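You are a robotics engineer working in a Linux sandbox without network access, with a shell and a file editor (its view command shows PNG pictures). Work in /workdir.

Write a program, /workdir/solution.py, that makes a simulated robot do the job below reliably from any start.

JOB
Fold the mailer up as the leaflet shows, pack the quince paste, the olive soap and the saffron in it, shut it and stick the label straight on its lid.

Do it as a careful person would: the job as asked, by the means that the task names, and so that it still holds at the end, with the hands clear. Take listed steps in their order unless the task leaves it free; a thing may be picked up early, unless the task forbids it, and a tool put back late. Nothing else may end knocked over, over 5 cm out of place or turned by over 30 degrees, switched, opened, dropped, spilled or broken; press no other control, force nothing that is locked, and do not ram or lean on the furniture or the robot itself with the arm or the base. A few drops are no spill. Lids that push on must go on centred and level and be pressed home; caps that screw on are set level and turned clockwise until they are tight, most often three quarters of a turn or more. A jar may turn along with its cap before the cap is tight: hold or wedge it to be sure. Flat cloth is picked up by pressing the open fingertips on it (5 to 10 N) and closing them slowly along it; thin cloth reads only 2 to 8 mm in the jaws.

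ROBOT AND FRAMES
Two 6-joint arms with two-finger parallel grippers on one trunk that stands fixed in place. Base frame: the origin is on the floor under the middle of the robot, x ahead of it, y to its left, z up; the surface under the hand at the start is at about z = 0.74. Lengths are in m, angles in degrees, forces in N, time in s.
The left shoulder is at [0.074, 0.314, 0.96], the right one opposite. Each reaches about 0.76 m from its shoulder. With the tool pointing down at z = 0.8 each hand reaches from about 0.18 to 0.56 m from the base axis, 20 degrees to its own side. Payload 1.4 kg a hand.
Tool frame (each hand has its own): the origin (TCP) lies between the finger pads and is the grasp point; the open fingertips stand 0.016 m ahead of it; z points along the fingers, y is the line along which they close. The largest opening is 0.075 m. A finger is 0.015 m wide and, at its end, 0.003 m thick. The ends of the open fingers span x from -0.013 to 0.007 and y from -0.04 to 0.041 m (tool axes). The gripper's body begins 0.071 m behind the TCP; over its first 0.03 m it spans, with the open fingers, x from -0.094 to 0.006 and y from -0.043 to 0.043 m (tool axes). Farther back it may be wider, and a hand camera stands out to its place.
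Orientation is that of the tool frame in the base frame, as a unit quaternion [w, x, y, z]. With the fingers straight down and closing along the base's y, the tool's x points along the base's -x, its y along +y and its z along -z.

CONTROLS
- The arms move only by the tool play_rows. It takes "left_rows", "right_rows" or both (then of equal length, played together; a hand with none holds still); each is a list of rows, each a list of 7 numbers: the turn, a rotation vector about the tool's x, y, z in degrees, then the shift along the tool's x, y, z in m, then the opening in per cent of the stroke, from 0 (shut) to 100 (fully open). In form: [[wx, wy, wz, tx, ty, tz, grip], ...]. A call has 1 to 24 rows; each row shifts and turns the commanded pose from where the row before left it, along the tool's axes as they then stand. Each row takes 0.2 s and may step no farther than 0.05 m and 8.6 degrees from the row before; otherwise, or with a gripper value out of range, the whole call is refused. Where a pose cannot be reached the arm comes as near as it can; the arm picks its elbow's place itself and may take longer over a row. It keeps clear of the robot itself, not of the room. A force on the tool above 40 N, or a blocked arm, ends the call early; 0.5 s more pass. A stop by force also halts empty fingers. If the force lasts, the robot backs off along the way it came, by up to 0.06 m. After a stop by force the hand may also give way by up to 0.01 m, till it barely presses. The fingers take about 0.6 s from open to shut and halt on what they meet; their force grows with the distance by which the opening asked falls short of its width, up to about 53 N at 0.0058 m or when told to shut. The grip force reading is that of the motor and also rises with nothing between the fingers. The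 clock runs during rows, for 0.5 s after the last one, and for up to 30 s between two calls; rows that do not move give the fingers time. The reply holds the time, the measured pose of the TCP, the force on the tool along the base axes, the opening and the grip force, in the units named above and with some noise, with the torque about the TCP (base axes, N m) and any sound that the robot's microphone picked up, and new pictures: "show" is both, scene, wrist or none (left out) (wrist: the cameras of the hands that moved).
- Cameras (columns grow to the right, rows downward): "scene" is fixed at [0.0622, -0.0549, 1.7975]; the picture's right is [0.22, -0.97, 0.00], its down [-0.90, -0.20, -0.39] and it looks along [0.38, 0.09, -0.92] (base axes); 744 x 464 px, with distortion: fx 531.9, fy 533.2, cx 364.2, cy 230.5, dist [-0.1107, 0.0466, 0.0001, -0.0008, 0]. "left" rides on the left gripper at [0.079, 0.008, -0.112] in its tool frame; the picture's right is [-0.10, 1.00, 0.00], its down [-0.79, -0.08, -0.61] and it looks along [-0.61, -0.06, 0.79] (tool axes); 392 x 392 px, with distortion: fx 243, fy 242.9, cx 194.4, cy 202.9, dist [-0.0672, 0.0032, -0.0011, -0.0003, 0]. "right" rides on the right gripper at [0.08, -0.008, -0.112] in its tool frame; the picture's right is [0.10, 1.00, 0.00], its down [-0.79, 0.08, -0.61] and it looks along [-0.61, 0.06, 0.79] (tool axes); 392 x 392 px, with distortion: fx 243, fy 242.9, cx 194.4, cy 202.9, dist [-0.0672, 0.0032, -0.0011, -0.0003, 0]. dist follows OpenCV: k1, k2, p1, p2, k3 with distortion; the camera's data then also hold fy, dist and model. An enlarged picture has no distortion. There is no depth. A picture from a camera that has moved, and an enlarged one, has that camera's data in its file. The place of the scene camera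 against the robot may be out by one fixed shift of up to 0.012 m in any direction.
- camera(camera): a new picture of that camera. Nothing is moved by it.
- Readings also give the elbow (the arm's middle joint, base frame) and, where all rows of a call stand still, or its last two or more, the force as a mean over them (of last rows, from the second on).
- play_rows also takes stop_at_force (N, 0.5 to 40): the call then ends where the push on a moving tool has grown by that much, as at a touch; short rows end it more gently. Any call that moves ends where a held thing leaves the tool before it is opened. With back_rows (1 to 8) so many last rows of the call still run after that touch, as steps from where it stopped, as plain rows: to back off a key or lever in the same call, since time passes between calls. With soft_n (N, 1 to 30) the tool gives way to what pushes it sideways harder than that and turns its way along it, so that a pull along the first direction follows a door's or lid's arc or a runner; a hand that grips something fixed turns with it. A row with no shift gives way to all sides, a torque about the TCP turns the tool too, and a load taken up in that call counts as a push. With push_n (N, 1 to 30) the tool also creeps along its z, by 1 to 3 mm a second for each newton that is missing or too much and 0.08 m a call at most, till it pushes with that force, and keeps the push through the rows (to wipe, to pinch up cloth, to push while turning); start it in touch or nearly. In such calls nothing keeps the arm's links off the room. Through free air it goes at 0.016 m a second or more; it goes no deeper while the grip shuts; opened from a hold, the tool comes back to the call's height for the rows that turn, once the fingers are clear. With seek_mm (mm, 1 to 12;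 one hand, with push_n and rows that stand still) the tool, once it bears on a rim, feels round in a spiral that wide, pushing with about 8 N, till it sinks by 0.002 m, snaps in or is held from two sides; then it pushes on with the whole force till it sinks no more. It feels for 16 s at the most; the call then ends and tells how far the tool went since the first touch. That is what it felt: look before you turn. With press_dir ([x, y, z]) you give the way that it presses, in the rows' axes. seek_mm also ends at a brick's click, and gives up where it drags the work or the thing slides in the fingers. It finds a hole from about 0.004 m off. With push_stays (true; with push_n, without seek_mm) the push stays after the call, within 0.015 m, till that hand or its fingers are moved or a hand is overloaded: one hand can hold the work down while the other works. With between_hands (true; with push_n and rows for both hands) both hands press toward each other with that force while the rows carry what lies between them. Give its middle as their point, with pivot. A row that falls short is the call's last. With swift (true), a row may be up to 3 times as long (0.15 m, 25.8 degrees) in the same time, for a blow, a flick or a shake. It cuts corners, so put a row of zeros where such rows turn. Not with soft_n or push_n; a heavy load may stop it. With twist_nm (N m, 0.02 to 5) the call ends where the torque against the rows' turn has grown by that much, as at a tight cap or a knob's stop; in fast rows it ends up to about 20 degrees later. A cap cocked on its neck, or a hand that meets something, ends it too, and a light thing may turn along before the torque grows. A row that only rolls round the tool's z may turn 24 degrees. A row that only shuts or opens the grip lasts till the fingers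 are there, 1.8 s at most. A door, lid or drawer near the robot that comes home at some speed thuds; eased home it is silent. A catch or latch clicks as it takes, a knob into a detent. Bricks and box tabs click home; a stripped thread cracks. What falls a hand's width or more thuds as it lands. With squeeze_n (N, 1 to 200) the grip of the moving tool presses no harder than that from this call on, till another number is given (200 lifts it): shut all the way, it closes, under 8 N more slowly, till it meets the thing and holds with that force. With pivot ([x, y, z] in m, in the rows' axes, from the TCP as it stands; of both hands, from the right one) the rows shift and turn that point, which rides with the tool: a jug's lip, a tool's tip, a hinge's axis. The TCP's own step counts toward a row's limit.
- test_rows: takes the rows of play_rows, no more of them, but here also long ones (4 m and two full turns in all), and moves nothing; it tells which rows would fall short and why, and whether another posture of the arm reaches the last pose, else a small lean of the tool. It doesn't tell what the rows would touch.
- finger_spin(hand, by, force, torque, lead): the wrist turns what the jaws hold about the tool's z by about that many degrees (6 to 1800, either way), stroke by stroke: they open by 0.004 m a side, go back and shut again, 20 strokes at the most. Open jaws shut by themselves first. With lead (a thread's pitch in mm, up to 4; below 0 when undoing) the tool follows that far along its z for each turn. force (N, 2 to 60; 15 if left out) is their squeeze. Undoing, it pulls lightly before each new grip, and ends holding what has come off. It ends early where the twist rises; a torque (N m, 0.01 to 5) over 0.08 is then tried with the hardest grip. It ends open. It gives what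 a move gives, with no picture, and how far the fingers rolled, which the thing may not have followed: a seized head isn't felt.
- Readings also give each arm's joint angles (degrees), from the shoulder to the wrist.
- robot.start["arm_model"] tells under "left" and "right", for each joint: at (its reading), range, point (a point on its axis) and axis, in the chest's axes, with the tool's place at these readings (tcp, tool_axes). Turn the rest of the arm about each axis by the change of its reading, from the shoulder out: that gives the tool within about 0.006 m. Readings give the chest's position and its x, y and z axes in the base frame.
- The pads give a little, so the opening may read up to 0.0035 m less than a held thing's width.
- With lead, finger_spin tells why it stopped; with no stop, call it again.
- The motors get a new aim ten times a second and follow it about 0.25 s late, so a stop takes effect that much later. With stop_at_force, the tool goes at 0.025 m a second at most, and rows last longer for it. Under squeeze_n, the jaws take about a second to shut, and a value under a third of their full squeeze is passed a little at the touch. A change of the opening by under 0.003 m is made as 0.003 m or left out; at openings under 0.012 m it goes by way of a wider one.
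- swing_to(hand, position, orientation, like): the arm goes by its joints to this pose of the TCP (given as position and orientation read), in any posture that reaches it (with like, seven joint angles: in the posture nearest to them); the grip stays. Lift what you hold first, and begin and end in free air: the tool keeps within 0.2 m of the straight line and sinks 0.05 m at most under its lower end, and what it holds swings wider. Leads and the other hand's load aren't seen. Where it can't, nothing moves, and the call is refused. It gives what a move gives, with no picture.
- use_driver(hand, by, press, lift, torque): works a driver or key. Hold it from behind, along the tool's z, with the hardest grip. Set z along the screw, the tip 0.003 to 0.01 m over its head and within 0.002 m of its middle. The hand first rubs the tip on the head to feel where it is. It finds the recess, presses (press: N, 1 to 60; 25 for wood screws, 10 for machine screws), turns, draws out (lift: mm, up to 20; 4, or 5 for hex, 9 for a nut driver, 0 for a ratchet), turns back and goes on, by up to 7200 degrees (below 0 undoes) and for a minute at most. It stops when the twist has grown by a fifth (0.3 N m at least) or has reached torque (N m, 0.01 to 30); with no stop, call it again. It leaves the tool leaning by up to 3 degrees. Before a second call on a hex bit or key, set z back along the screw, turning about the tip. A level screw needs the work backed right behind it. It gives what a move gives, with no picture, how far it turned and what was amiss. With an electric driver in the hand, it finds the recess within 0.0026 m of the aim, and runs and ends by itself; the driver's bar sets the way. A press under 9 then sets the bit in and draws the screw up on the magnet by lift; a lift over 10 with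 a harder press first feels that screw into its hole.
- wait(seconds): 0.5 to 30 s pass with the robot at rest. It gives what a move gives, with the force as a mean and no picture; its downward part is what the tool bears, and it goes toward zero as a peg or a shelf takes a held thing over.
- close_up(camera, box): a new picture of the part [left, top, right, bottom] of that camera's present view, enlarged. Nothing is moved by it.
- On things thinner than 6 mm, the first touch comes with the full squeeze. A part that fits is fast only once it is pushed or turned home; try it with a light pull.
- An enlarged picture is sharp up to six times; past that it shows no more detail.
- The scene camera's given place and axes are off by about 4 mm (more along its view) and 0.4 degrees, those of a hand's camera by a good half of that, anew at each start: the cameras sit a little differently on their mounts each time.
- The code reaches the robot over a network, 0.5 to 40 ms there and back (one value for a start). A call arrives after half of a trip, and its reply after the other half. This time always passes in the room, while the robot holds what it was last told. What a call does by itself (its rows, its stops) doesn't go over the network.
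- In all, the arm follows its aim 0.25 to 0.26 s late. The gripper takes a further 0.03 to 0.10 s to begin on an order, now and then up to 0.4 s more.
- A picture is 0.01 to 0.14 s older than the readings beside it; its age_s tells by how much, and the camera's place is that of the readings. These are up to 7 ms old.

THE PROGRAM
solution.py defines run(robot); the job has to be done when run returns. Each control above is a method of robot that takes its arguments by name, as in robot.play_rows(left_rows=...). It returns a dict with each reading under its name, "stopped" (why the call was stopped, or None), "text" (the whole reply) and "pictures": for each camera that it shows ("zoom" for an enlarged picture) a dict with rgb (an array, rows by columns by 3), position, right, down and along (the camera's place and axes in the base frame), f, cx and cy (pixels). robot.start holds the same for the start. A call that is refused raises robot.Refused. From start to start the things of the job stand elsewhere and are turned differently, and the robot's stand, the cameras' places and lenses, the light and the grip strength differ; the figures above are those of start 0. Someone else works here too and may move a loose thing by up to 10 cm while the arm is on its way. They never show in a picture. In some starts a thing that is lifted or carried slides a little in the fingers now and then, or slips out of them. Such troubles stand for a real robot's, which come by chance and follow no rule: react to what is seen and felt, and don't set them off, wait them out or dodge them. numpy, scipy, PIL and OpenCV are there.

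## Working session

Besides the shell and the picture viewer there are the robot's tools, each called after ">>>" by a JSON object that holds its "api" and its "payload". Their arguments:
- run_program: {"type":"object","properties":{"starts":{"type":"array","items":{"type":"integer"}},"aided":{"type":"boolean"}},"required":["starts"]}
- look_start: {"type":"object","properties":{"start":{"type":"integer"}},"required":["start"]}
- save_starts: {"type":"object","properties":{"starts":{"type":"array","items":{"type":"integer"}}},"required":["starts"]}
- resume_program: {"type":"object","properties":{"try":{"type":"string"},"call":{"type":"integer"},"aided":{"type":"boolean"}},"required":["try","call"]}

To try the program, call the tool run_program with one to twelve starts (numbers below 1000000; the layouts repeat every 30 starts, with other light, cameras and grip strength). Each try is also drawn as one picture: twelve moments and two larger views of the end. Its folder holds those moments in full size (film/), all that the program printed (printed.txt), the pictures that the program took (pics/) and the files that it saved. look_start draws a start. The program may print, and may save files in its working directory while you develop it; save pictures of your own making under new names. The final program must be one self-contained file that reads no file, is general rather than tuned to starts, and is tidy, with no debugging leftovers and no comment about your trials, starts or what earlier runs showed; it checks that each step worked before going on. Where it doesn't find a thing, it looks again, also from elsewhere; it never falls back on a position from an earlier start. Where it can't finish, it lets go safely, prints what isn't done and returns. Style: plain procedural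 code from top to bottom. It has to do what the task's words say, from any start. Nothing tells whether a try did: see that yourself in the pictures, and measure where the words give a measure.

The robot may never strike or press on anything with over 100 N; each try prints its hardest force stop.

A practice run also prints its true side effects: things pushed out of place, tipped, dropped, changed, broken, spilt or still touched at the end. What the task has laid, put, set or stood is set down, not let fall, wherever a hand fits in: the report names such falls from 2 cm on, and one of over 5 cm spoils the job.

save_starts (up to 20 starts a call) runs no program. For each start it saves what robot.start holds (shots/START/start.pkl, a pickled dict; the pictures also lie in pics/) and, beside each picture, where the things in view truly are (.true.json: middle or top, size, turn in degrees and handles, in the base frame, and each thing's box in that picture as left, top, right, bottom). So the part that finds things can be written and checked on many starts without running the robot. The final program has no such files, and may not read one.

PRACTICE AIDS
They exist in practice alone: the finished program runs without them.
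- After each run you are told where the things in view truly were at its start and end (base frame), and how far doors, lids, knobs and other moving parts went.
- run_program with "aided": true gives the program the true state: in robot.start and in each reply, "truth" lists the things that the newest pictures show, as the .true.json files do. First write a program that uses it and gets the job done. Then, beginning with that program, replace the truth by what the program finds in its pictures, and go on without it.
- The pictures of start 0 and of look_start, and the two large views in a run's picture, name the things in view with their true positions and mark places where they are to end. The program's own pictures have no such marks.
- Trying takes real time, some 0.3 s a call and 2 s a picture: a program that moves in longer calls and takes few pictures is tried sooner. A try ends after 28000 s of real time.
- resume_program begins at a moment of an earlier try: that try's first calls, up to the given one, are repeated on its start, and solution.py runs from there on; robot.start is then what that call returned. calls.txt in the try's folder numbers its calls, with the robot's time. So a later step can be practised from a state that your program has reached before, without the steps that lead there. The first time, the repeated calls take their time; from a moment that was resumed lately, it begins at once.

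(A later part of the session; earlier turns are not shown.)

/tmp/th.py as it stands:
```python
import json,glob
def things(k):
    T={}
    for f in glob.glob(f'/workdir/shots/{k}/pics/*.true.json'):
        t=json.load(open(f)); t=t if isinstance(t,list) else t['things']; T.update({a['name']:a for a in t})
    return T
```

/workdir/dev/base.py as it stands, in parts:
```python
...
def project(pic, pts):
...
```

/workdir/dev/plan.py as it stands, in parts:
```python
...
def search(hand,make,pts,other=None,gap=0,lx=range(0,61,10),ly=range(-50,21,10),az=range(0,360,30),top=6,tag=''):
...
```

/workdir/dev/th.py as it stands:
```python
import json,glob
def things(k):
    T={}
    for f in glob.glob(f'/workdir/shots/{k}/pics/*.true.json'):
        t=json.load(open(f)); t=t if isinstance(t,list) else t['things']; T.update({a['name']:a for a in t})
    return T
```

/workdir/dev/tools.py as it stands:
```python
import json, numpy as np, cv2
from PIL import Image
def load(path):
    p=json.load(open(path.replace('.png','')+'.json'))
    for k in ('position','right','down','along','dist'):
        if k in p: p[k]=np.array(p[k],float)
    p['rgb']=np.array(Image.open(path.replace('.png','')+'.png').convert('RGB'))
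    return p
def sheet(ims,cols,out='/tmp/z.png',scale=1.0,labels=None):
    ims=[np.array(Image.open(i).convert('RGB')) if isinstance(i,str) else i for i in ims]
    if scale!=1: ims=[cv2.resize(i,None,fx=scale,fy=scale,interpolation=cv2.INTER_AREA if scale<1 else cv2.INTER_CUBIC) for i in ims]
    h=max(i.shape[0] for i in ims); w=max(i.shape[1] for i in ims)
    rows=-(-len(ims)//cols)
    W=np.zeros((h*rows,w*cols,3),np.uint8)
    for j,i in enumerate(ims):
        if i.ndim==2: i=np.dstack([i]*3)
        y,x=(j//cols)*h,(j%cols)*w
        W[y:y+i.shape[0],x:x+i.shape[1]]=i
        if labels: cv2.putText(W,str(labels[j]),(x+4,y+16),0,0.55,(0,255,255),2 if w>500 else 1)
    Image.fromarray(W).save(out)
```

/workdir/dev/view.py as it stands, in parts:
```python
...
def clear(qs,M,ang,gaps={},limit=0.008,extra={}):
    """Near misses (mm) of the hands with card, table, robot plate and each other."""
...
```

View /tmp/z.png

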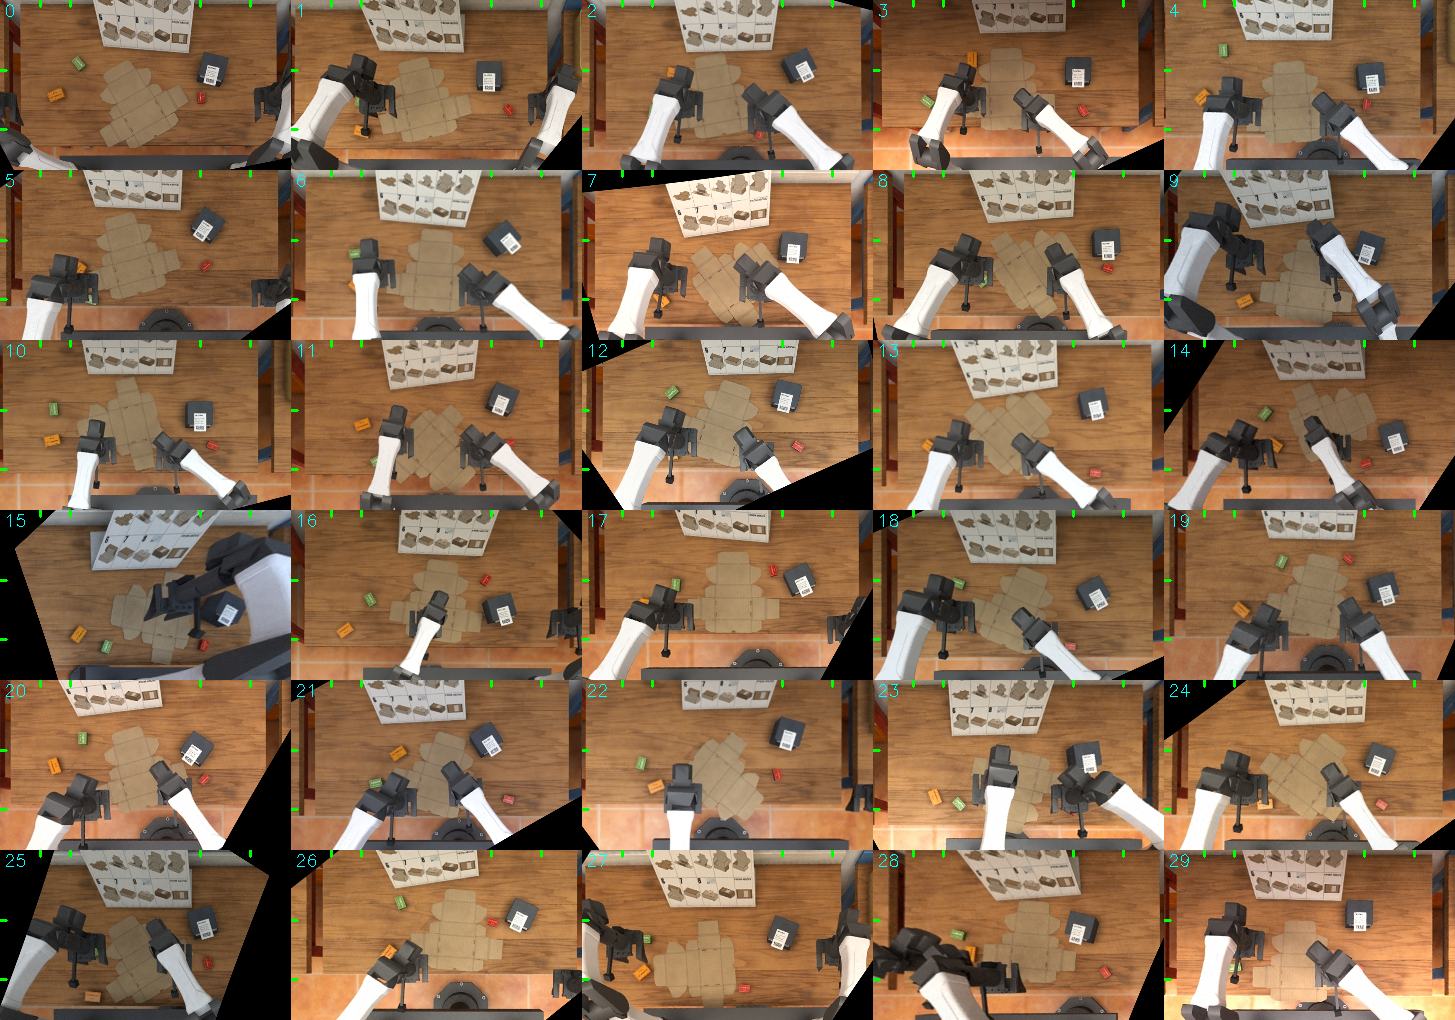

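```bash
cd /workdir; ls runs/047_start10; for r in 027 039 044 046 047 048 049 050 051 052 054 055 064 066 068; do echo "== $r"; f=$(ls runs/${r}_start10/*.py 2>/dev/null | head -1); [ -n "$f" ] && sed -n '/restore\|begin(/,/except Exception/p' $f | grep -v "^\s*$\|except Exc\|try:" | cut -c1-420; done
```

```text
S201.pkl
S220.pkl
S234.pkl
S245.pkl
calls.txt
film
film.png
log.pkl
log.txt
pics
printed.txt
shots.pkl
solution.py
== 027
    restore(robot,'026_start10',45)
        drag(lying(0.40,0.02,0)); fly(left=parked('left'),right=parked('right')); refind(); checkpoint()
        press('left',(0,0.01),[0.15,-0.5,-0.85],[-1,0,0])
        for lean,inward in ((20,8),(8,8),(8,12),(0,10)):
            lift('right','front',0.0643,0.03,50,[-1,0,0],lean=lean,inward=inward); look_at(); report('rest')
            if S['ang']['front']>8: break
    finally: dump()
== 039
    restore(robot,'027_start10',51); np.set_printoptions(precision=1,suppress=True); S['ang']={}
        drag(lying(0.415,0.115,-2)); look_at(); fly(right=home('right'))
        walls()
    finally: dump()
== 044
    restore(robot,'039_start10',78)
        roll('left','front',-0.045,0.0643,[-1,0,0]); fly(left=home('left')); look_at()
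        walls(); look_at()
        ear('right','back'); ear('right','front'); checkpoint(); upright('right'); look_at(); report('rest'); checkpoint()
        side_wall('right'); fly(right=standby('right')); look_at(); report('rest'); checkpoint()
== 046
    restore(robot,'045_start10',183)
        follow()
        def tip(x,z,F=0): return S['M']@frame(leaning(1,15,-22,0),[x,0.0,z]),np.array([0,0,-F])
        look_at((0.09,0,0.06),0.06); report('before')
        fly(right=tip(0.087,0.1)[0],grip={'right':0})
        go(right=[tip(0.086,0.075),tip(0.086,0.069,4)],hold=2); report('4N','right')
        for F in (8,14,22):
            r=go(right=tip(0.086,0.067,F),hold=3); report(str(F),'right')
        print(list(r))
        go(right=[tip(0.086,0.07),tip(0.086,0.1)],step=0.02); report('off','right'); fly(right=standby('right')); look_at((0.09,0,0.06),0.06); report('rest'); checkpoint()
== 047
    restore(robot,'046_start10',192)
        S['ang']['front']=86; follow(); let_go(); fly(left=standby('left'))
        pinch('right',0.045); move(lying(0.42,0.11,-86)); look_at(); follow(); report('moved'); checkpoint()
        ear('left','back'); follow(); ear('left','front'); follow(); look_at(); report('ears'); checkpoint()
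        upright('left'); side_wall('left'); fly(left=standby('left')); look_at(); report('done'); checkpoint()
== 048
    restore(robot,'047_start10',234)
        latch('left'); fly(left=standby('left')); look_at(); report('done'); checkpoint()
== 049
    restore(robot,'047_start10',234)
        latch('left'); fly(left=standby('left')); look_at(); report('done'); checkpoint()
== 050
    restore(robot,'047_start10',234)
        latch('left'); fly(left=standby('left')); look_at(); report('done'); checkpoint()
== 051
    restore(robot,'047_start10',234)
        latch('left'); fly(left=standby('left')); look_at(); report('done'); checkpoint()
== 052
    restore(robot,'051_start10',253)
        hand,loose,firm=S['held']; g=panel_frames(I4,{'front':89})['front']@np.linalg.inv(panel_frames(I4,{'front':86})['front'])@firm; S['held']=(hand,g,g); follow()
        move(lying(0.39,0.06,-86)); follow(); wing('left'); fly(left=standby('left')); look_at(); report('rest')
        S['ang']['front']=88; let_go(); fly(right=standby('right')); pinch('left',0.045,wall=89); move(S['M'],0); follow(); wing('right'); fly(right=standby('right')); let_go(); fly(left=standby('left')); look_at(); report('rest'); checkpoint()
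        hold_side('right'); shut_lid('left'); go(right=[aimed('right'),raised(aimed('right'),0.05)]); fly(left=standby('left'),right=standby('right')); call('wait',seconds=5); look_at(); report('end'); checkpoint()
== 054
    restore(robot,'051_start10',253)
        hand,loose,firm=S['held']; g=panel_frames(I4,{'front':89})['front']@np.linalg.inv(panel_frames(I4,{'front':86})['front'])@firm; S['held']=(hand,g,g); follow()
        move(lying(0.40,0.10,-92)); let_go(); fly(right=parked('right'),left=parked('left')); look('scene'); sync(); S['things']={n:true_thing(n) for n in GOODS}
        pack(); checkpoint()
        S['ang']['front']=88; pinch('left',0.045,wall=89); move(S['M'],0); follow(); wing('right'); fly(right=standby('right')); move(lying(0.40,0.04,-82)); follow(); let_go(); fly(left=standby('left')); look_at(); report('rest'); checkpoint()
        hold_side('right'); wing('left'); look_at(); report('rest'); checkpoint(); shut_lid('left',50); fly(left=standby('left'),right=standby('right')); call('wait',seconds=5); look_at(); report('end'); checkpoint()
== 055
    restore(robot,'051_start10',253)
        hand,loose,firm=S['held']; g=panel_frames(I4,{'front':89})['front']@np.linalg.inv(panel_frames(I4,{'front':86})['front'])@firm; S['held']=(hand,g,g); follow()
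        move(lying(0.40,0.10,-92)); let_go(); fly(right=parked('right'),left=parked('left')); look('scene'); sync(); S['things']={n:true_thing(n) for n in GOODS}
        pack(); checkpoint()
        S['ang']['front']=88; pinch('left',0.045,wall=89); move(S['M'],0); follow(); wing('right'); fly(right=standby('right')); move(lying(0.40,0.04,-82)); follow(); let_go(); fly(left=standby('left')); look_at(); report('rest'); checkpoint()
        hold_side('right'); wing('left'); look_at(); report('rest'); checkpoint(); shut_lid('left',50); fly(left=standby('left'),right=standby('right')); call('wait',seconds=5); look_at(); report('end'); checkpoint()
== 064
    restore(robot,'055_start10',289)
        S['ang']['front']=89
        look_at(); report('start')
        pinch('right',0.045,0.6,88); move(lying(0.41,0.07,-78)); follow(); wing('left'); let_go(); fly(right=standby('right')); look_at(); report('rest')
        pinch('left',0.04,1.1,88,0.045); move(lying(0.41,0.10,-98)); follow(); look_at(); wing('right'); look_at(); report('wings'); checkpoint(); shut_lid('right')
== 066
    restore(robot,'064_start10',325)
        move(lying(0.41,0.10,-90)); follow(); tuck(); let_go(); look_at((0,0.03,0.12),0.22); report('let go','right'); checkpoint(); shut_lid(40); fly(left=standby('left')); call('wait',seconds=5); look_at(); report('end'); checkpoint()
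== 068
    restore(robot,'066_start10',337)
        shut_lid(45); fly(left=standby('left')); call('wait',seconds=5); look_at(); report('end'); checkpoint()
```

```bash
cd /workdir; python3 - <<'E'
import sys; sys.path.insert(0,'dev')
from th import things
for k in range(30):
    T=things(k); print(k,' '.join(f"{n[0] if n!='olive soap' else 'o'}({T[n]['centre'][0]:.2f},{T[n]['centre'][1]:.2f},{T[n]['yaw']:.0f})" if n in T else n[0]+'?' for n in ('mailer','quince paste','olive soap','saffron','label')))
E
```

```text
0 m(0.37,0.07,-60) q(0.47,0.50,112) o(0.62,0.39,-141) s(0.46,-0.21,3) l(0.54,-0.25,-104)
1 m(0.40,0.13,-77) q(0.31,0.43,76) o(0.46,0.45,165) s(0.42,-0.29,39) l(0.53,-0.19,-91)
2 m(0.40,0.12,-80) q(0.58,0.34,77) o(0.40,0.44,170) s(0.29,-0.08,166) l(0.57,-0.28,-63)
3 m(0.43,0.11,-88) q(0.65,0.28,179) o(0.44,0.50,53) s(0.40,-0.26,33) l(0.53,-0.23,-91)
4 m(0.35,0.15,-87) q(0.46,0.59,134) o(0.69,0.49,-177) s(0.42,-0.21,-7) l(0.51,-0.23,-84)
5 m(0.45,0.13,-75) q(0.45,0.40,-35) o(0.31,0.34,73) s(0.47,-0.23,127) l(0.62,-0.20,-125)
6 m(0.38,0.10,-94) q(0.38,0.47,48) o(0.54,0.48,96) s(0.35,-0.19,175) l(0.56,-0.25,-50)
7 m(0.35,0.09,-142) q(0.30,0.40,37) o(0.28,0.49,162) s(0.32,-0.18,162) l(0.50,-0.23,-95)
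8 m(0.43,0.04,-146) q(0.49,0.39,-111) o(0.39,0.23,-50) s(0.46,-0.37,71) l(0.53,-0.36,-87)
9 m(0.32,0.09,-98) q(0.29,0.39,115) o(0.53,0.37,-94) s(0.37,-0.19,154) l(0.50,-0.20,-109)
10 m(0.52,0.13,13) q(0.43,0.54,103) o(0.59,0.53,-175) s(0.41,-0.25,-112) l(0.51,-0.18,-90)
11 m(0.42,0.13,136) q(0.52,0.44,110) o(0.34,0.37,-62) s(0.43,-0.28,112) l(0.59,-0.22,-112)
12 m(0.47,0.11,-109) q(0.40,0.33,9) o(0.69,0.34,132) s(0.43,-0.28,-123) l(0.62,-0.21,-103)
13 m(0.45,0.16,-136) q(0.42,0.51,-128) o(0.41,0.39,118) s(0.28,-0.30,-97) l(0.57,-0.29,-78)
14 m(0.51,0.04,-157) q(0.43,0.25,-124) o(0.58,0.30,-40) s(0.33,-0.20,109) l(0.42,-0.35,-72)
15 m(0.41,-0.03,-9) q(0.33,0.42,145) o(0.26,0.28,-21) s(0.27,-0.20,-16) l(0.40,-0.23,-119)
16 m(0.42,0.08,-98) q(0.35,0.53,-54) o(0.51,0.41,-149) s(0.61,-0.17,-33) l(0.41,-0.24,-74)
17 m(0.45,0.04,-90) q(0.47,0.47,80) o(0.56,0.32,-5) s(0.64,-0.16,13) l(0.54,-0.30,-65)
18 m(0.39,0.11,-113) q(0.39,0.38,5) o(0.58,0.37,-111) s(0.28,-0.17,-94) l(0.49,-0.30,-61)
19 m(0.45,0.06,-102) q(0.46,0.40,-130) o(0.69,0.20,-26) s(0.70,-0.12,51) l(0.51,-0.29,-74)
20 m(0.42,0.08,-74) q(0.51,0.51,19) o(0.65,0.37,179) s(0.45,-0.23,137) l(0.55,-0.16,-125)
21 m(0.41,0.08,-107) q(0.58,0.26,-57) o(0.44,0.37,-78) s(0.36,-0.28,75) l(0.60,-0.19,-57)
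22 m(0.47,0.16,141) q(0.41,0.43,112) o(0.52,0.50,166) s(0.47,-0.16,-166) l(0.62,-0.18,-106)
23 m(0.47,0.08,78) q(0.36,0.50,-158) o(0.33,0.38,-135) s(0.30,-0.18,-117) l(0.51,-0.23,-81)
24 m(0.42,0.11,-126) q(0.33,0.29,-84) o(0.48,0.40,9) s(0.33,-0.28,58) l(0.51,-0.25,-110)
25 m(0.35,0.05,-58) q(0.22,0.32,-96) o(0.45,0.32,20) s(0.39,-0.24,13) l(0.53,-0.23,-73)
26 m(0.46,-0.03,-94) q(0.43,0.30,-39) o(0.68,0.24,-159) s(0.58,-0.21,-109) l(0.57,-0.33,-115)
27 m(0.37,0.16,3) q(0.34,0.50,130) o(0.50,0.48,-92) s(0.26,-0.00,-96) l(0.48,-0.17,-111)
28 m(0.43,0.01,-95) q(0.45,0.29,173) o(0.54,0.35,-106) s(0.36,-0.37,-146) l(0.52,-0.25,-105)
29 m(0.31,0.13,-91) q(0.50,0.34,84) o(0.36,0.44,100) s(0.36,-0.17,60) l(0.57,-0.16,-91)
```

```bash
cd /workdir; python3 - <<'E'
import sys; sys.path.insert(0,'dev')
from tools import *
from base import *
from th import things
np.set_printoptions(precision=2,suppress=True,linewidth=200)
crops=[]
for k in range(30):
    p=load(f'shots/{k}/pics/000_scene.png'); T=things(k)
    L=np.log(p['rgb'].astype(np.float32)+4); ch=lambda l: np.stack([l[...,0]-l[...,1],l[...,1]-l[...,2],l[...,1]],-1)
    X,Y=np.meshgrid(np.arange(0.35,0.62,0.005),np.arange(-0.45,0.6,0.005)); px=project(p,np.stack([X,Y,0*X+0.74],-1)).astype(np.float32)
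    g=ch(cv2.remap(L,px[...,0],px[...,1],cv2.INTER_LINEAR)).reshape(-1,3); g=g[(g[:,0]+g[:,1]>0.55)&(g[:,2]>3.3)]
    H,a,b=np.histogram2d(g[:,0],g[:,1],[np.arange(0,1.2,0.02)]*2); H=cv2.GaussianBlur(H,(0,0),1.5); i,j=np.unravel_index(H.argmax(),H.shape); t=np.array([a[i]+.01,b[j]+.01,0]); t[2]=np.median(g[np.abs(g[:,:2]-t[:2]).max(1)<0.06,2])
    out=f'{k} {t}'
    for n in ('quince paste','olive soap','saffron','label'):
        c=np.array(T[n]['centre'])+[0,0,0.008*(n!='label')]; u,v=project(p,c).astype(int)
        w=ch(L[max(v-14,0):v+15,max(u-14,0):u+15]).reshape(-1,3)-t
        sc={'q':w[:,1]+0.3*w[:,2],'o':-w[:,0]+0.5*w[:,1],'s':w[:,0]-w[:,1],'l':w[:,2]}[n[0]]
        if len(w): out+=f" {n[0]}{np.median(w[np.argsort(-sc)[20:150]],0)}"
        if k in (0,4,15,20,28,16) : crops.append(cv2.resize(p['rgb'][max(v-30,0):v+30,max(u-30,0):u+30],(180,180),interpolation=cv2.INTER_CUBIC))
    print(out)
sheet(crops,8)
E
```

```text
0 [0.37 0.47 4.52] q[ 0.22  0.88 -0.13] o[-0.57  0.11  0.33] s[ 0.84 -0.22 -0.74] l[-0.35 -0.45  0.88]
1 [0.37 0.49 4.64] q[0.07 0.43 0.39] o[-0.37 -0.13 -0.2 ] s[ 0.97 -0.08 -0.9 ] l[-0.35 -0.44  0.82]
2 [0.35 0.45 4.67] q[0.1  0.41 0.24] o[-0.36 -0.17  0.41] s[ 0.5  -0.27 -0.41] l[-0.34 -0.44  0.81]
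3 [0.41 0.49 4.61] q[ 0.19  1.01 -0.09] o[-0.54  0.13  0.44] s[ 0.73 -0.22 -0.5 ] l[-0.35 -0.44  0.85]
4 [0.31 0.41 4.68] q[0.11 0.6  0.29] o[-0.51  0.06  0.34] s[ 0.62 -0.23 -0.59] l[-0.33 -0.41  0.82]
5 [0.35 0.45 4.56] q[0.12 0.6  0.27] o[-0.44 -0.2   0.45] s[ 0.82 -0.13 -0.73] l[-0.35 -0.43  0.87]
6 [0.33 0.45 4.74] q[0.06 0.12 0.06] o[-0.5   0.    0.31] s[-0.31 -0.45 -0.6 ] l[-0.33 -0.43  0.81]
7 [0.39 0.49 4.89] q[0.03 0.48 0.24] o[-0.39 -0.47  0.67] s[-0.32 -0.45  0.6 ] l[-0.39 -0.48  0.67]
8 [0.35 0.47 4.69] q[-0.33 -0.42 -0.32] o[-0.5   0.    0.33] s[ 0.86 -0.11 -0.77] l[-0.33 -0.42  0.82]
9 [0.31 0.41 4.53] q[0.12 0.6  0.29] o[-0.4  -0.41 -0.84] s[-0.35 -0.46  0.94] l[-0.34 -0.43  0.83]
10 [0.33 0.43 4.68] q[0.11 0.81 0.26] o[-0.55  0.15  0.25] s[ 0.69 -0.2  -0.59] l[-0.35 -0.42  0.82]
11 [0.39 0.49 4.65] q[0.13 0.92 0.19] o[-0.49 -0.04  0.38] s[ 0.54 -0.16 -0.44] l[-0.36 -0.45  0.81]
12 [0.29 0.41 4.87] q[-0.32 -0.42 -0.25] o[-0.55  0.2   0.15] s[ 0.54 -0.35 -0.35] l[-0.29 -0.39  0.64]
13 [0.33 0.47 4.8 ] q[0.1  0.56 0.21] o[-0.32 -0.44 -0.32] s[ 0.38 -0.3  -0.19] l[-0.35 -0.47  0.75]
14 [0.39 0.47 4.5 ] q[0.11 0.57 0.22] o[-0.55  0.11  0.28] s[ 0.74 -0.23 -0.56] l[-0.37 -0.45  0.91]
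15 [0.27 0.33 4.59] q[0.12 0.91 0.28] o[-0.6   0.11  0.33] s[ 0.78 -0.17 -0.81] l[-0.34 -0.41  0.78]
16 [0.35 0.49 4.6 ] q[0.11 0.55 0.34] o[-0.55  0.11  0.31] s[ 0.65 -0.05 -0.56] l[-0.34 -0.44  0.86]
17 [0.37 0.47 4.71] q[0.05 0.31 0.04] o[-0.54  0.13  0.27] s[ 0.84 -0.04 -0.76] l[-0.36 -0.43  0.84]
18 [0.31 0.45 4.62] q[-0.35 -0.45 -0.33] o[-0.53  0.1   0.29] s[ 0.27 -0.38 -0.04] l[-0.34 -0.44  0.82]
19 [0.33 0.43 4.61] q[0.11 0.46 0.24] o[-0.49  0.05  0.36] s[ 0.51 -0.16 -0.36] l[-0.34 -0.42  0.84]
20 [0.37 0.43 4.79] q[0.13 0.85 0.21] o[-0.52  0.13  0.27] s[ 0.64 -0.26 -0.54] l[-0.37 -0.43  0.77]
21 [0.33 0.37 4.68] q[0.14 0.9  0.18] o[-0.57  0.11  0.27] s[ 0.36 -0.37 -0.12] l[-0.34 -0.4   0.81]
22 [0.33 0.39 4.75] q[0.05 0.24 0.38] o[-0.51  0.07  0.41] s[ 0.6  -0.11 -0.47] l[-0.33 -0.39  0.77]
23 [0.33 0.43 4.88] q[0.02 0.36 0.32] o[-0.47 -0.04  0.46] s[-0.17 -0.36 -0.65] l[-0.33 -0.43  0.68]
24 [0.37 0.51 4.78] q[-0.06 -0.01  0.44] o[-0.32 -0.37 -0.89] s[ 0.23 -0.36  0.04] l[-0.35 -0.46  0.75]
25 [0.33 0.45 4.41] q[0.05 0.15 0.33] o[-0.52 -0.01  0.09] s[ 1.06 -0.17 -0.97] l[-0.35 -0.44  0.81]
26 [0.35 0.47 4.87] q[0.08 0.43 0.22] o[-0.52  0.17  0.2 ] s[ 0.81 -0.09 -0.72] l[-0.35 -0.46  0.69]
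27 [0.41 0.55 4.74] q[0.12 0.75 0.17] o[-0.49  0.01  0.24] s[ 0.55 -0.28 -0.36] l[-0.38 -0.48  0.78]
28 [0.39 0.51 4.72] q[0.16 0.85 0.06] o[-0.49  0.04  0.36] s[ 0.55 -0.3  -0.33] l[-0.36 -0.46  0.79]
29 [0.41 0.45 4.93] q[-0.21 -0.31 -0.6 ] o[-0.5   0.    0.38] s[ 0.02 -0.32 -0.14] l[-0.41 -0.45  0.63]
```

View /tmp/z.png

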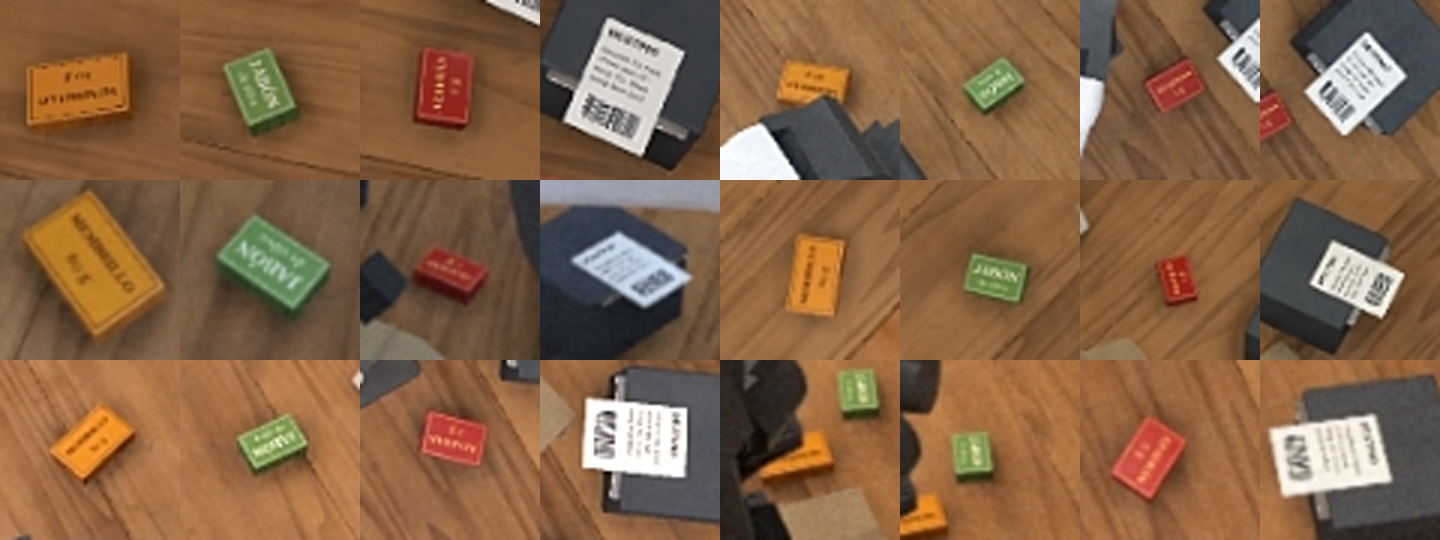

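```bash
mkdir -p /workdir/src && cd /workdir/src && cat > 1_geometry.py <<'E'
"""Folds a card mailer, packs three cartons into it, shuts it and sticks a label on its lid.

Poses are 4x4 matrices in the base frame. A hand's pose is that of its fingers' ends, with the tool's axes.
The mailer's frame lies in the middle of its floor: X to its right, Y towards its lid, Z up.
"""
import itertools
import re

import cv2
import numpy as np
from scipy.optimize import least_squares
from scipy.spatial.transform import Rotation

TABLE = 0.74
CARD = 0.003
STROKE = 0.075
HANDS = ("left", "right")
OTHER = {"left": "right", "right": "left"}
SIGN = {"left": -1, "right": 1}
X, Y, UP = np.eye(3)
S = {}


class Trouble(Exception):
    """A step did not go as it should."""


def require(condition, complaint):
    if not condition:
        raise Trouble(complaint)


# ---------------------------------------------------------------- geometry

def unit(v):
    return np.asarray(v, float) / (np.linalg.norm(v) + 1e-12)


def rot(axis, degrees):
    return cv2.Rodrigues(unit(axis) * np.radians(degrees))[0]


def rotvec(R):
    return np.degrees(Rotation.from_matrix(R).as_rotvec())


def cos_sin(degrees):
    return np.cos(np.radians(degrees)), np.sin(np.radians(degrees))


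def frame(R, p):
    T = np.eye(4)
    T[:3, :3], T[:3, 3] = R, p
    return T


def shift(p):
    return frame(np.eye(3), p)


def hinge(point, axis, degrees):
    R = rot(axis, degrees)
    return frame(R, point - R @ point)


def apply(T, points):
    return np.asarray(points, float) @ T[:3, :3].T + T[:3, 3]


def level(x, y, yaw, z=TABLE + CARD / 2):
    return frame(rot(UP, yaw), [x, y, z])


def yaw_of(T):
    return np.degrees(np.arctan2(T[1, 0], T[0, 0]))


def apart(a, b):
    """Distance and angle between two poses."""
    return np.linalg.norm(b[:3, 3] - a[:3, 3]), np.linalg.norm(rotvec(a[:3, :3].T @ b[:3, :3]))


def between(a, b, n):
    turn = rotvec(a[:3, :3].T @ b[:3, :3])
    return [frame(a[:3, :3] @ rot(turn, t * np.linalg.norm(turn)), a[:3, 3] + t * (b[:3, 3] - a[:3, 3]))
            for t in np.arange(1, n + 1) / n]


def raised(T, height):
    return shift(height * UP) @ T


def backed(T, distance):
    return T @ shift([0, 0, -distance])


def tool_axes(pointing, camera):
    """Tool axes with the fingers along `pointing` and the camera's side towards `camera`."""
    z = unit(pointing)
    x = unit(camera - z * (z @ camera))
    return np.column_stack([x, np.cross(z, x), z])


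def corners(size):
    """Corners of a block that stands on the origin."""
    return np.array(list(itertools.product((-0.5, 0.5), (-0.5, 0.5), (0, 1)))) * size


def distance_to(T, size, points):
    """How near the points come to a block that stands at T."""
    local = apply(np.linalg.inv(T), points) - size[2] / 2 * UP
    return np.linalg.norm(np.maximum(np.abs(local) - np.divide(size, 2), 0), axis=-1).min()


# ---------------------------------------------------------------- the things

SIZES = {"olive soap": (0.06, 0.04, 0.018), "quince paste": (0.075, 0.048, 0.018), "saffron": (0.052, 0.036, 0.017),
         "label": (0.056, 0.084, 0.0002), "feeder": (0.12, 0.118, 0.076)}
CARTONS = ("olive soap", "quince paste", "saffron")


def mailer_panels():
    """For each panel its parent, a point on its crease, the crease's axis and its outline in the flat blank."""
    def mirrored(half):
        return half + [(-x, y) for x, y in half[::-1]]
    panels = {
        "base": (None, None, None, mirrored([(.0932, -.054), (.0932, .054)])),
        "front": ("base", -.054 * Y, -X,
                  mirrored([(.004, -.1085), (.009, -.1122), (.0107, -.1183), (.09, -.1183), (.09, -.054)])),
        "back": ("base", .054 * Y, X, mirrored([(.09, .054), (.09, .119)])),
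        "lid": ("back", .119 * Y, X, mirrored([(.0824, .119), (.0824, .2237)])),
        "tuck": ("lid", .2237 * Y, X,
                 mirrored([(.0772, .2237), (.0772, .2605), (.074, .2716), (.0658, .2795), (.0547, .2826)]))}
    ear = [(.09, .0575), (.135, .0575), (.139, .0614), (.139, .1013), (.1144, .1155), (.09, .117)]
    wing = [(.0824, .1215), (.0946, .1234), (.107, .13), (.119, .141), (.129, .153), (.1377, .1657), (.1377, .1973),
            (.0824, .2167)]
    outer = [(.0932, -.054), (.0985, -.0555), (.158, -.0555), (.158, .0555), (.0985, .0555), (.0932, .054)]
    top = [(.158, -.0515), (.1652, -.0512), (.1652, .0512), (.158, .0515)]
    inner = [(.1652, -.0512), (.227, -.048), (.227, .048), (.1652, .0512)]
    for side, s in SIGN.items():
        for name, parent, x, outline in (
                ("front ear", "front", .0897, [(x, -y) for x, y in ear[::-1]]), ("back ear", "back", .0897, ear),
                ("wing", "lid", .082, wing), ("outer", "base", .0932, outer), ("top", f"{side} outer", .1582, top),
                ("inner", f"{side} top", .1652, inner)):
            panels[f"{side} {name}"] = (parent, s * x * X, -s * Y, [(s * x, y) for x, y in outline[::s]])
    return panels


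PANELS = mailer_panels()


def panel_frames(angles):
    """Where the flat blank's frame lies for each panel, in the mailer's frame, with the creases at these angles."""
    frames = {"base": np.eye(4)}
    for name, (parent, point, axis, _) in PANELS.items():
        if parent:
            frames[name] = frames[parent] @ hinge(point, axis, angles.get(name, 0.0))
    return frames


def border(outline, step):
    """Points along an outline, with their outward normals."""
    outline = np.c_[outline, np.zeros(len(outline))]
    points, normals = [], []
    for a, b in zip(outline, np.roll(outline, -1, 0)):
        n = max(1, round(np.linalg.norm(b - a) / step))
        points += [a + t * (b - a) for t in (np.arange(n) + 0.5) / n]
        normals += [np.cross(unit(b - a), UP)] * n
    return np.array(points), np.array(normals)


def within(name, point):
    return cv2.pointPolygonTest(np.float32(PANELS[name][3]), (float(point[0]), float(point[1])), False) >= 0


def cut_edge():
    """Points on the upper side of the flat blank's cut edge, with their outward normals."""
    points, normals = map(np.vstack, zip(*(border(panel[3], 0.005) for panel in PANELS.values())))
    free = [not any(within(name, p + d * n) for name in PANELS for d in (0.001, 0.005)) for p, n in zip(points, normals)]
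    return points[free] + CARD / 2 * UP, normals[free]


OUTLINE, OUTWARD = cut_edge()


def blank_mask(yaw, half, cell):
    """The flat blank on a square grid whose columns run along x and rows along y."""
    n = round(half / cell)
    mask = np.zeros((2 * n + 1, 2 * n + 1), np.uint8)
    for panel in PANELS.values():
        outline = np.array(panel[3]) @ rot(UP, yaw)[:2, :2].T / cell + n
        cv2.fillPoly(mask, [np.int32(np.round(outline * 16))], 1, shift=4)
    return mask


E
cat > 2_motion.py <<'E'
# ---------------------------------------------------------------- the arms

JOINTS = [0, 1, 3, 4, 5, 6]
TIP = shift([0, 0, 0.016])
SINK = -0.0015 * UP
STIFFNESS = np.radians([80.0, 80.0, 80.0, 10.0, 10.0, 10.0])  # of the servos, N m a degree
FLEX = np.array([0.05, 0.05, 0.06, 0.45, 0.9, 0.5])  # give behind the encoders, degrees a N m
LAG = np.array([0.25, 1.0, 0.55, 0.6, 0.5, 0.45])  # degrees that friction holds a joint back
SAG = np.array([0.0, 0.14, 0.08, 0.0, 0.0, 0.0])
MASSES = np.array([0, 1.3, 1.0, 0.4, 0.4, 0.7])
MOST_GIVE = 0.09
NO_FORCE = np.zeros(3)


def read_pose(hand):
    w, x, y, z = S["reply"][hand + "_orientation"]
    return frame(Rotation.from_quat([x, y, z, w]).as_matrix(), S["reply"][hand + "_position"])


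def read_joints(hand):
    return np.array(S["reply"][hand + "_joint angles"])[JOINTS]


def opening(hand):
    return S["reply"][hand + "_opening"]


def begin(robot):
    """Sets up what is known of the arms. `errors` holds joint zeros, base shift and the camera's mount."""
    S.clear()
    S.update(robot=robot, reply=robot.start, M=np.eye(4), angles={}, things={}, held=None, load=None)
    S["scene"] = {**robot.start["pictures"]["scene"], "correction": np.eye(4)}
    chest = np.array(robot.start["chest position"])
    for hand in HANDS:
        model = robot.start["arm_model"][hand]
        S[hand] = dict(
            zero=np.array(model["at"])[JOINTS], range=np.array(model["range"])[JOINTS].T,
            points=np.array(model["point"])[JOINTS] + chest, axes=np.array([unit(model["axis"][j]) for j in JOINTS]),
            tool=frame(Rotation.from_matrix(np.array(model["tool_axes"]).T).as_matrix(), model["tcp"] + chest),
            errors=np.zeros(15), contact=np.zeros(3), way=np.zeros(6), gap=STROKE, sightings=[])
        start_afresh(hand)


def start_afresh(hand):
    """Takes the measured pose for the commanded one."""
    S[hand].update(command=read_pose(hand), sent=read_joints(hand), push=NO_FORCE)
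    S[hand]["aim"] = joints(hand)


def call(name, **arguments):
    try:
        reply = getattr(S["robot"], name)(**arguments)
    except S["robot"].Refused as refusal:
        raise Trouble(f"{name} was refused: {refusal}")
    if "left_position" in reply:
        S["reply"] = reply
    return reply


def chain(hand, q):
    """The TCP's pose, the joints' points and the joints' axes at the joint angles q."""
    arm, T, points, axes = S[hand], np.eye(4), [], []
    for point, axis, turn in zip(arm["points"], arm["axes"], q - arm["zero"]):
        points.append(apply(T, point))
        axes.append(T[:3, :3] @ axis)
        T = T @ hinge(point, axis, turn)
    return T @ arm["tool"], np.array(points), np.array(axes)


def torques(hand, q, push, weight=0.0):
    """Joint torques from what the fingers push against and from the arm's weight."""
    T, points, axes = chain(hand, q)
    centres = np.array([points[0], points[1:3].mean(0), points[2:4].mean(0), *points[3:5], apply(T, [-0.03, 0, -0.1])])
    moments = np.cumsum((MASSES[:, None] * centres)[::-1], 0)[::-1] - np.cumsum(MASSES[::-1])[::-1, None] * points
    levers = apply(T @ TIP, S[hand]["contact"]) - points
    return (axes * (np.cross(moments, -9.8 * weight * UP) - np.cross(levers, push))).sum(1)


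def joints(hand):
    """The joints' true angles."""
    q = read_joints(hand)
    return q + S[hand]["errors"][:6] + FLEX * torques(hand, q, S[hand]["push"], 1.0)


def tip_at(hand, q):
    return shift(S[hand]["errors"][6:9] + SINK) @ chain(hand, q)[0] @ TIP


def pose(hand):
    return tip_at(hand, joints(hand))


def aimed(hand):
    return tip_at(hand, S[hand]["aim"])


def limits(hand):
    """The joints' usable range, short of their stops and of a stretched elbow."""
    low, high = S[hand]["range"] + S[hand]["errors"][:6]
    return low + [2, 2, 20, 2, 2, 2], high - 2


def solve_joints(hand, T, q):
    """Joint angles near q for the pose T and by how much they miss it; at a joint's limit the attitude gives way."""
    low, high = limits(hand)
    goal = shift(-S[hand]["errors"][6:9] - SINK) @ T
    for _ in range(50):
        now, points, axes = chain(hand, q)
        now = now @ TIP
        error = np.r_[goal[:3, 3] - now[:3, 3], np.radians(rotvec(goal[:3, :3] @ now[:3, :3].T))]
        J = np.vstack([np.cross(axes, now[:3, 3] - points).T, axes.T])
        step = np.linalg.lstsq(np.vstack([J, 0.01 * np.eye(6)]), np.r_[error, np.zeros(6)], rcond=None)[0]
        stuck = ((q <= low) & (step < 0)) | ((q >= high) & (step > 0))
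        if stuck.any():
            weights = np.repeat([1, 0.02], 3)
            J = np.vstack([weights[:, None] * J * ~stuck, 0.002 * np.eye(6)])
            step = np.linalg.lstsq(J, np.r_[weights * error, np.zeros(6)], rcond=None)[0]
        if np.abs(step).max() < 1e-4:
            break
        q = np.clip(q + np.degrees(step) * min(1, 0.4 / np.abs(step).max()), low, high)
    return q, np.linalg.norm(error[:3]) / 0.003 + np.degrees(np.linalg.norm(error[3:])) / 10


def best_joints(hand, T):
    """As solve_joints, in whichever posture reaches T; a miss under 1 is near enough."""
    tried = []
    for roll in (0, -80, 80):
        tried.append(solve_joints(hand, T, np.array([30.0 * SIGN[hand], 40, 85, 30, 90, roll])))
        if tried[-1][1] < 0.1:
            break
    return min(tried, key=lambda result: result[1])


def track(hand, way, step, turn):
    """Rows of (joints, force, gap) along straight lines through a pose, or a list of poses.

    A pose may come in a tuple with the force to push with there (in the mailer's frame) and the jaws' gap.
    """
    q, T, force, gap, rows = S[hand]["aim"], aimed(hand), S[hand]["push"], S[hand]["gap"], []
    for stop in way if isinstance(way, list) else [way]:
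        goal, push, *wanted = stop if isinstance(stop, tuple) else (stop, NO_FORCE)
        push, wanted = S["M"][:3, :3] @ push, wanted[0] if wanted else gap
        distance, angle = apart(T, goal)
        n = int(np.ceil(max(distance / step, angle / turn, np.linalg.norm(push - force) / 7, 1e-6)))
        for t, P in zip(np.arange(1, n + 1) / n, between(T, goal, n)):
            q, miss = solve_joints(hand, P, q)
            require(miss < 1, f"the {hand} hand can't reach")
            f = force + t * (push - force)
            give = apart(chain(hand, q - torques(hand, q, f) / STIFFNESS)[0], chain(hand, q)[0])[0]
            rows.append((q, f * min(1, MOST_GIVE / (give + 1e-9)), gap + t * (wanted - gap)))
        T, force, gap = goal, push, wanted
    return rows


def by_joints(hand, way):
    """Rows of (joints, force, gap) that turn all joints evenly from pose to pose."""
    start, rows = S[hand]["aim"], []
    for T in way if isinstance(way, list) else [way]:
        goal, miss = best_joints(hand, T)
        require(miss < 1, f"the {hand} hand can't reach")
        poses = [tip_at(hand, q) for q in np.linspace(start, goal, 9)]
        n = int(np.ceil(8 * np.max([np.divide(apart(a, b), (0.04, 7.5)) for a, b in zip(poses, poses[1:])]) + 1e-6))
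        rows += [(q, NO_FORCE, S[hand]["gap"]) for q in np.linspace(start, goal, n + 1)[1:]]
        start = goal
    return rows


def next_row(hand, q, force, gap):
    """The row that brings the soft arm to q while it pushes with that force."""
    arm = S[hand]
    sent = q - arm["errors"][:6] - FLEX * torques(hand, q, force, 1.0) - torques(hand, q, force) / STIFFNESS
    arm["way"] = np.clip(arm["way"] + (sent - arm["sent"]) / 0.15, -1, 1)
    target = np.clip(sent - SAG + LAG * arm["way"], arm["range"][0] + 0.5, arm["range"][1] - 0.5)
    move = np.linalg.inv(arm["command"]) @ chain(hand, target)[0]
    turn, offset = rotvec(move[:3, :3]), move[:3, 3]
    turn, offset = unit(turn) * min(np.linalg.norm(turn), 8.5), unit(offset) * min(np.linalg.norm(offset), 0.049)
    arm.update(command=arm["command"] @ frame(rot(turn, np.linalg.norm(turn)), offset), aim=q, push=force, sent=sent,
               gap=gap)
    return [float(v) for v in (*turn, *offset, np.clip(100 * gap / STROKE, 0, 100))]


def drive(paths, hold=0, **options):
    """Plays the hands' rows together, the last of them `hold` more times, and returns what the robot said."""
    total, done, said = max(map(len, paths.values())) + hold, 0, ""
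    while done < total:
        span = range(done, min(done + 24, total))
        rows = {hand + "_rows": [next_row(hand, *path[min(k, len(path) - 1)]) for k in span]
                for hand, path in paths.items()}
        reply = call("play_rows", **rows, **options)
        said, stopped, done = said + reply["text"], reply["stopped"] or "", span.stop
        if "held thing" in stopped and S["load"] not in paths:
            done = span.start + int(re.search(r"row (\d+)", stopped).group(1)) - 1
            for hand in paths:
                S[hand]["command"] = read_pose(hand)
        elif stopped or "out of reach" in reply["text"]:
            for hand in paths:
                start_afresh(hand)
            raise Trouble(stopped or "a move fell short")
    return said


def go(hand, way, other=None, gap=None, step=0.008, turn=5.0, **options):
    """Moves a hand, and the other one along with it if it has a way too, in straight lines."""
    if gap is not None:
        S[hand]["gap"] = gap
    ways = {hand: way, OTHER[hand]: other}
    return drive({h: track(h, w, step, turn) for h, w in ways.items() if w is not None}, **options)


def fly(hand, way, other=None, gap=None, **options):
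    """As go, but through free air and by the joints; a gap is for both hands."""
    ways = {h: w for h, w in ((hand, way), (OTHER[hand], other)) if w is not None}
    for h in ways if gap is not None else ():
        S[h]["gap"] = gap
    return drive({h: by_joints(h, w) for h, w in ways.items()}, **options)


def pause(seconds):
    call("wait", seconds=seconds)


def at(point, pointing, camera):
    """A hand's pose given in the mailer's frame."""
    return S["M"] @ frame(tool_axes(pointing, np.asarray(camera, float)), point)


def shifted(T, offset):
    return shift(S["M"][:3, :3] @ offset) @ T


def finger(T, x=0.0, y=0.0):
    """The hand's pose that puts the point (x, y) of the fingers' ends at T."""
    return T @ shift([-x, -y, 0])


def resting(T):
    """The hand's pose that puts the lowest corner of the shut fingers at T."""
    return finger(T, 0.006 if T[2, 0] < 0 else -0.008, -0.003 * np.sign(T[2, 1]))


def turned(T, point, axis, degrees):
    """T turned about a line given in the mailer's frame."""
    return hinge(apply(S["M"], point), S["M"][:3, :3] @ axis, degrees) @ T


def fingertip(hand):
    """Where the hand touches, in the mailer's frame."""
    return apply(np.linalg.inv(S["M"]) @ pose(hand), S[hand]["contact"])


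def shoulder(hand):
    return S[hand]["points"][0] * [1, 1, 0]


def parked(hand):
    s = SIGN[hand]
    return frame(tool_axes([0.1, -0.15 * s, -1], np.array([-1, s, 0])), [0.22, -0.48 * s, 0.97])


def park():
    fly("left", parked("left"), parked("right"), gap=STROKE, hold=1)


E
cd /workdir; python3 - <<'E'
import pickle,numpy as np
st=pickle.load(open('shots/28/start.pkl','rb')); print(st['arm_model']['left']['point'][0],st['arm_model']['right']['point'][0],st['chest position']); print({k:type(v) for k,v in st['pictures']['scene'].items()})
E
grep -rh "HEARD" runs/*/log.txt | sort | uniq -c | sort -rn | head -5
```

```text
[0.06, 0.3, -0.0409] [0.06, -0.3, -0.0409] [0.0001, 0.0001, 0.96]
{'position': <class 'numpy.ndarray'>, 'right': <class 'numpy.ndarray'>, 'down': <class 'numpy.ndarray'>, 'along': <class 'numpy.ndarray'>, 'f': <class 'float'>, 'cx': <class 'float'>, 'cy': <class 'float'>, 'fy': <class 'float'>, 'dist': <class 'numpy.ndarray'>, 'model': <class 'str'>, 'age_s': <class 'float'>, 'rgb': <class 'numpy.ndarray'>}
      1 call 341 HEARD heard: thud
      1 call 296 HEARD heard: thud
      1 call 274 HEARD heard: thud
      1 call 241 HEARD heard: click, click
      1 call 188 HEARD heard: click, click
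```

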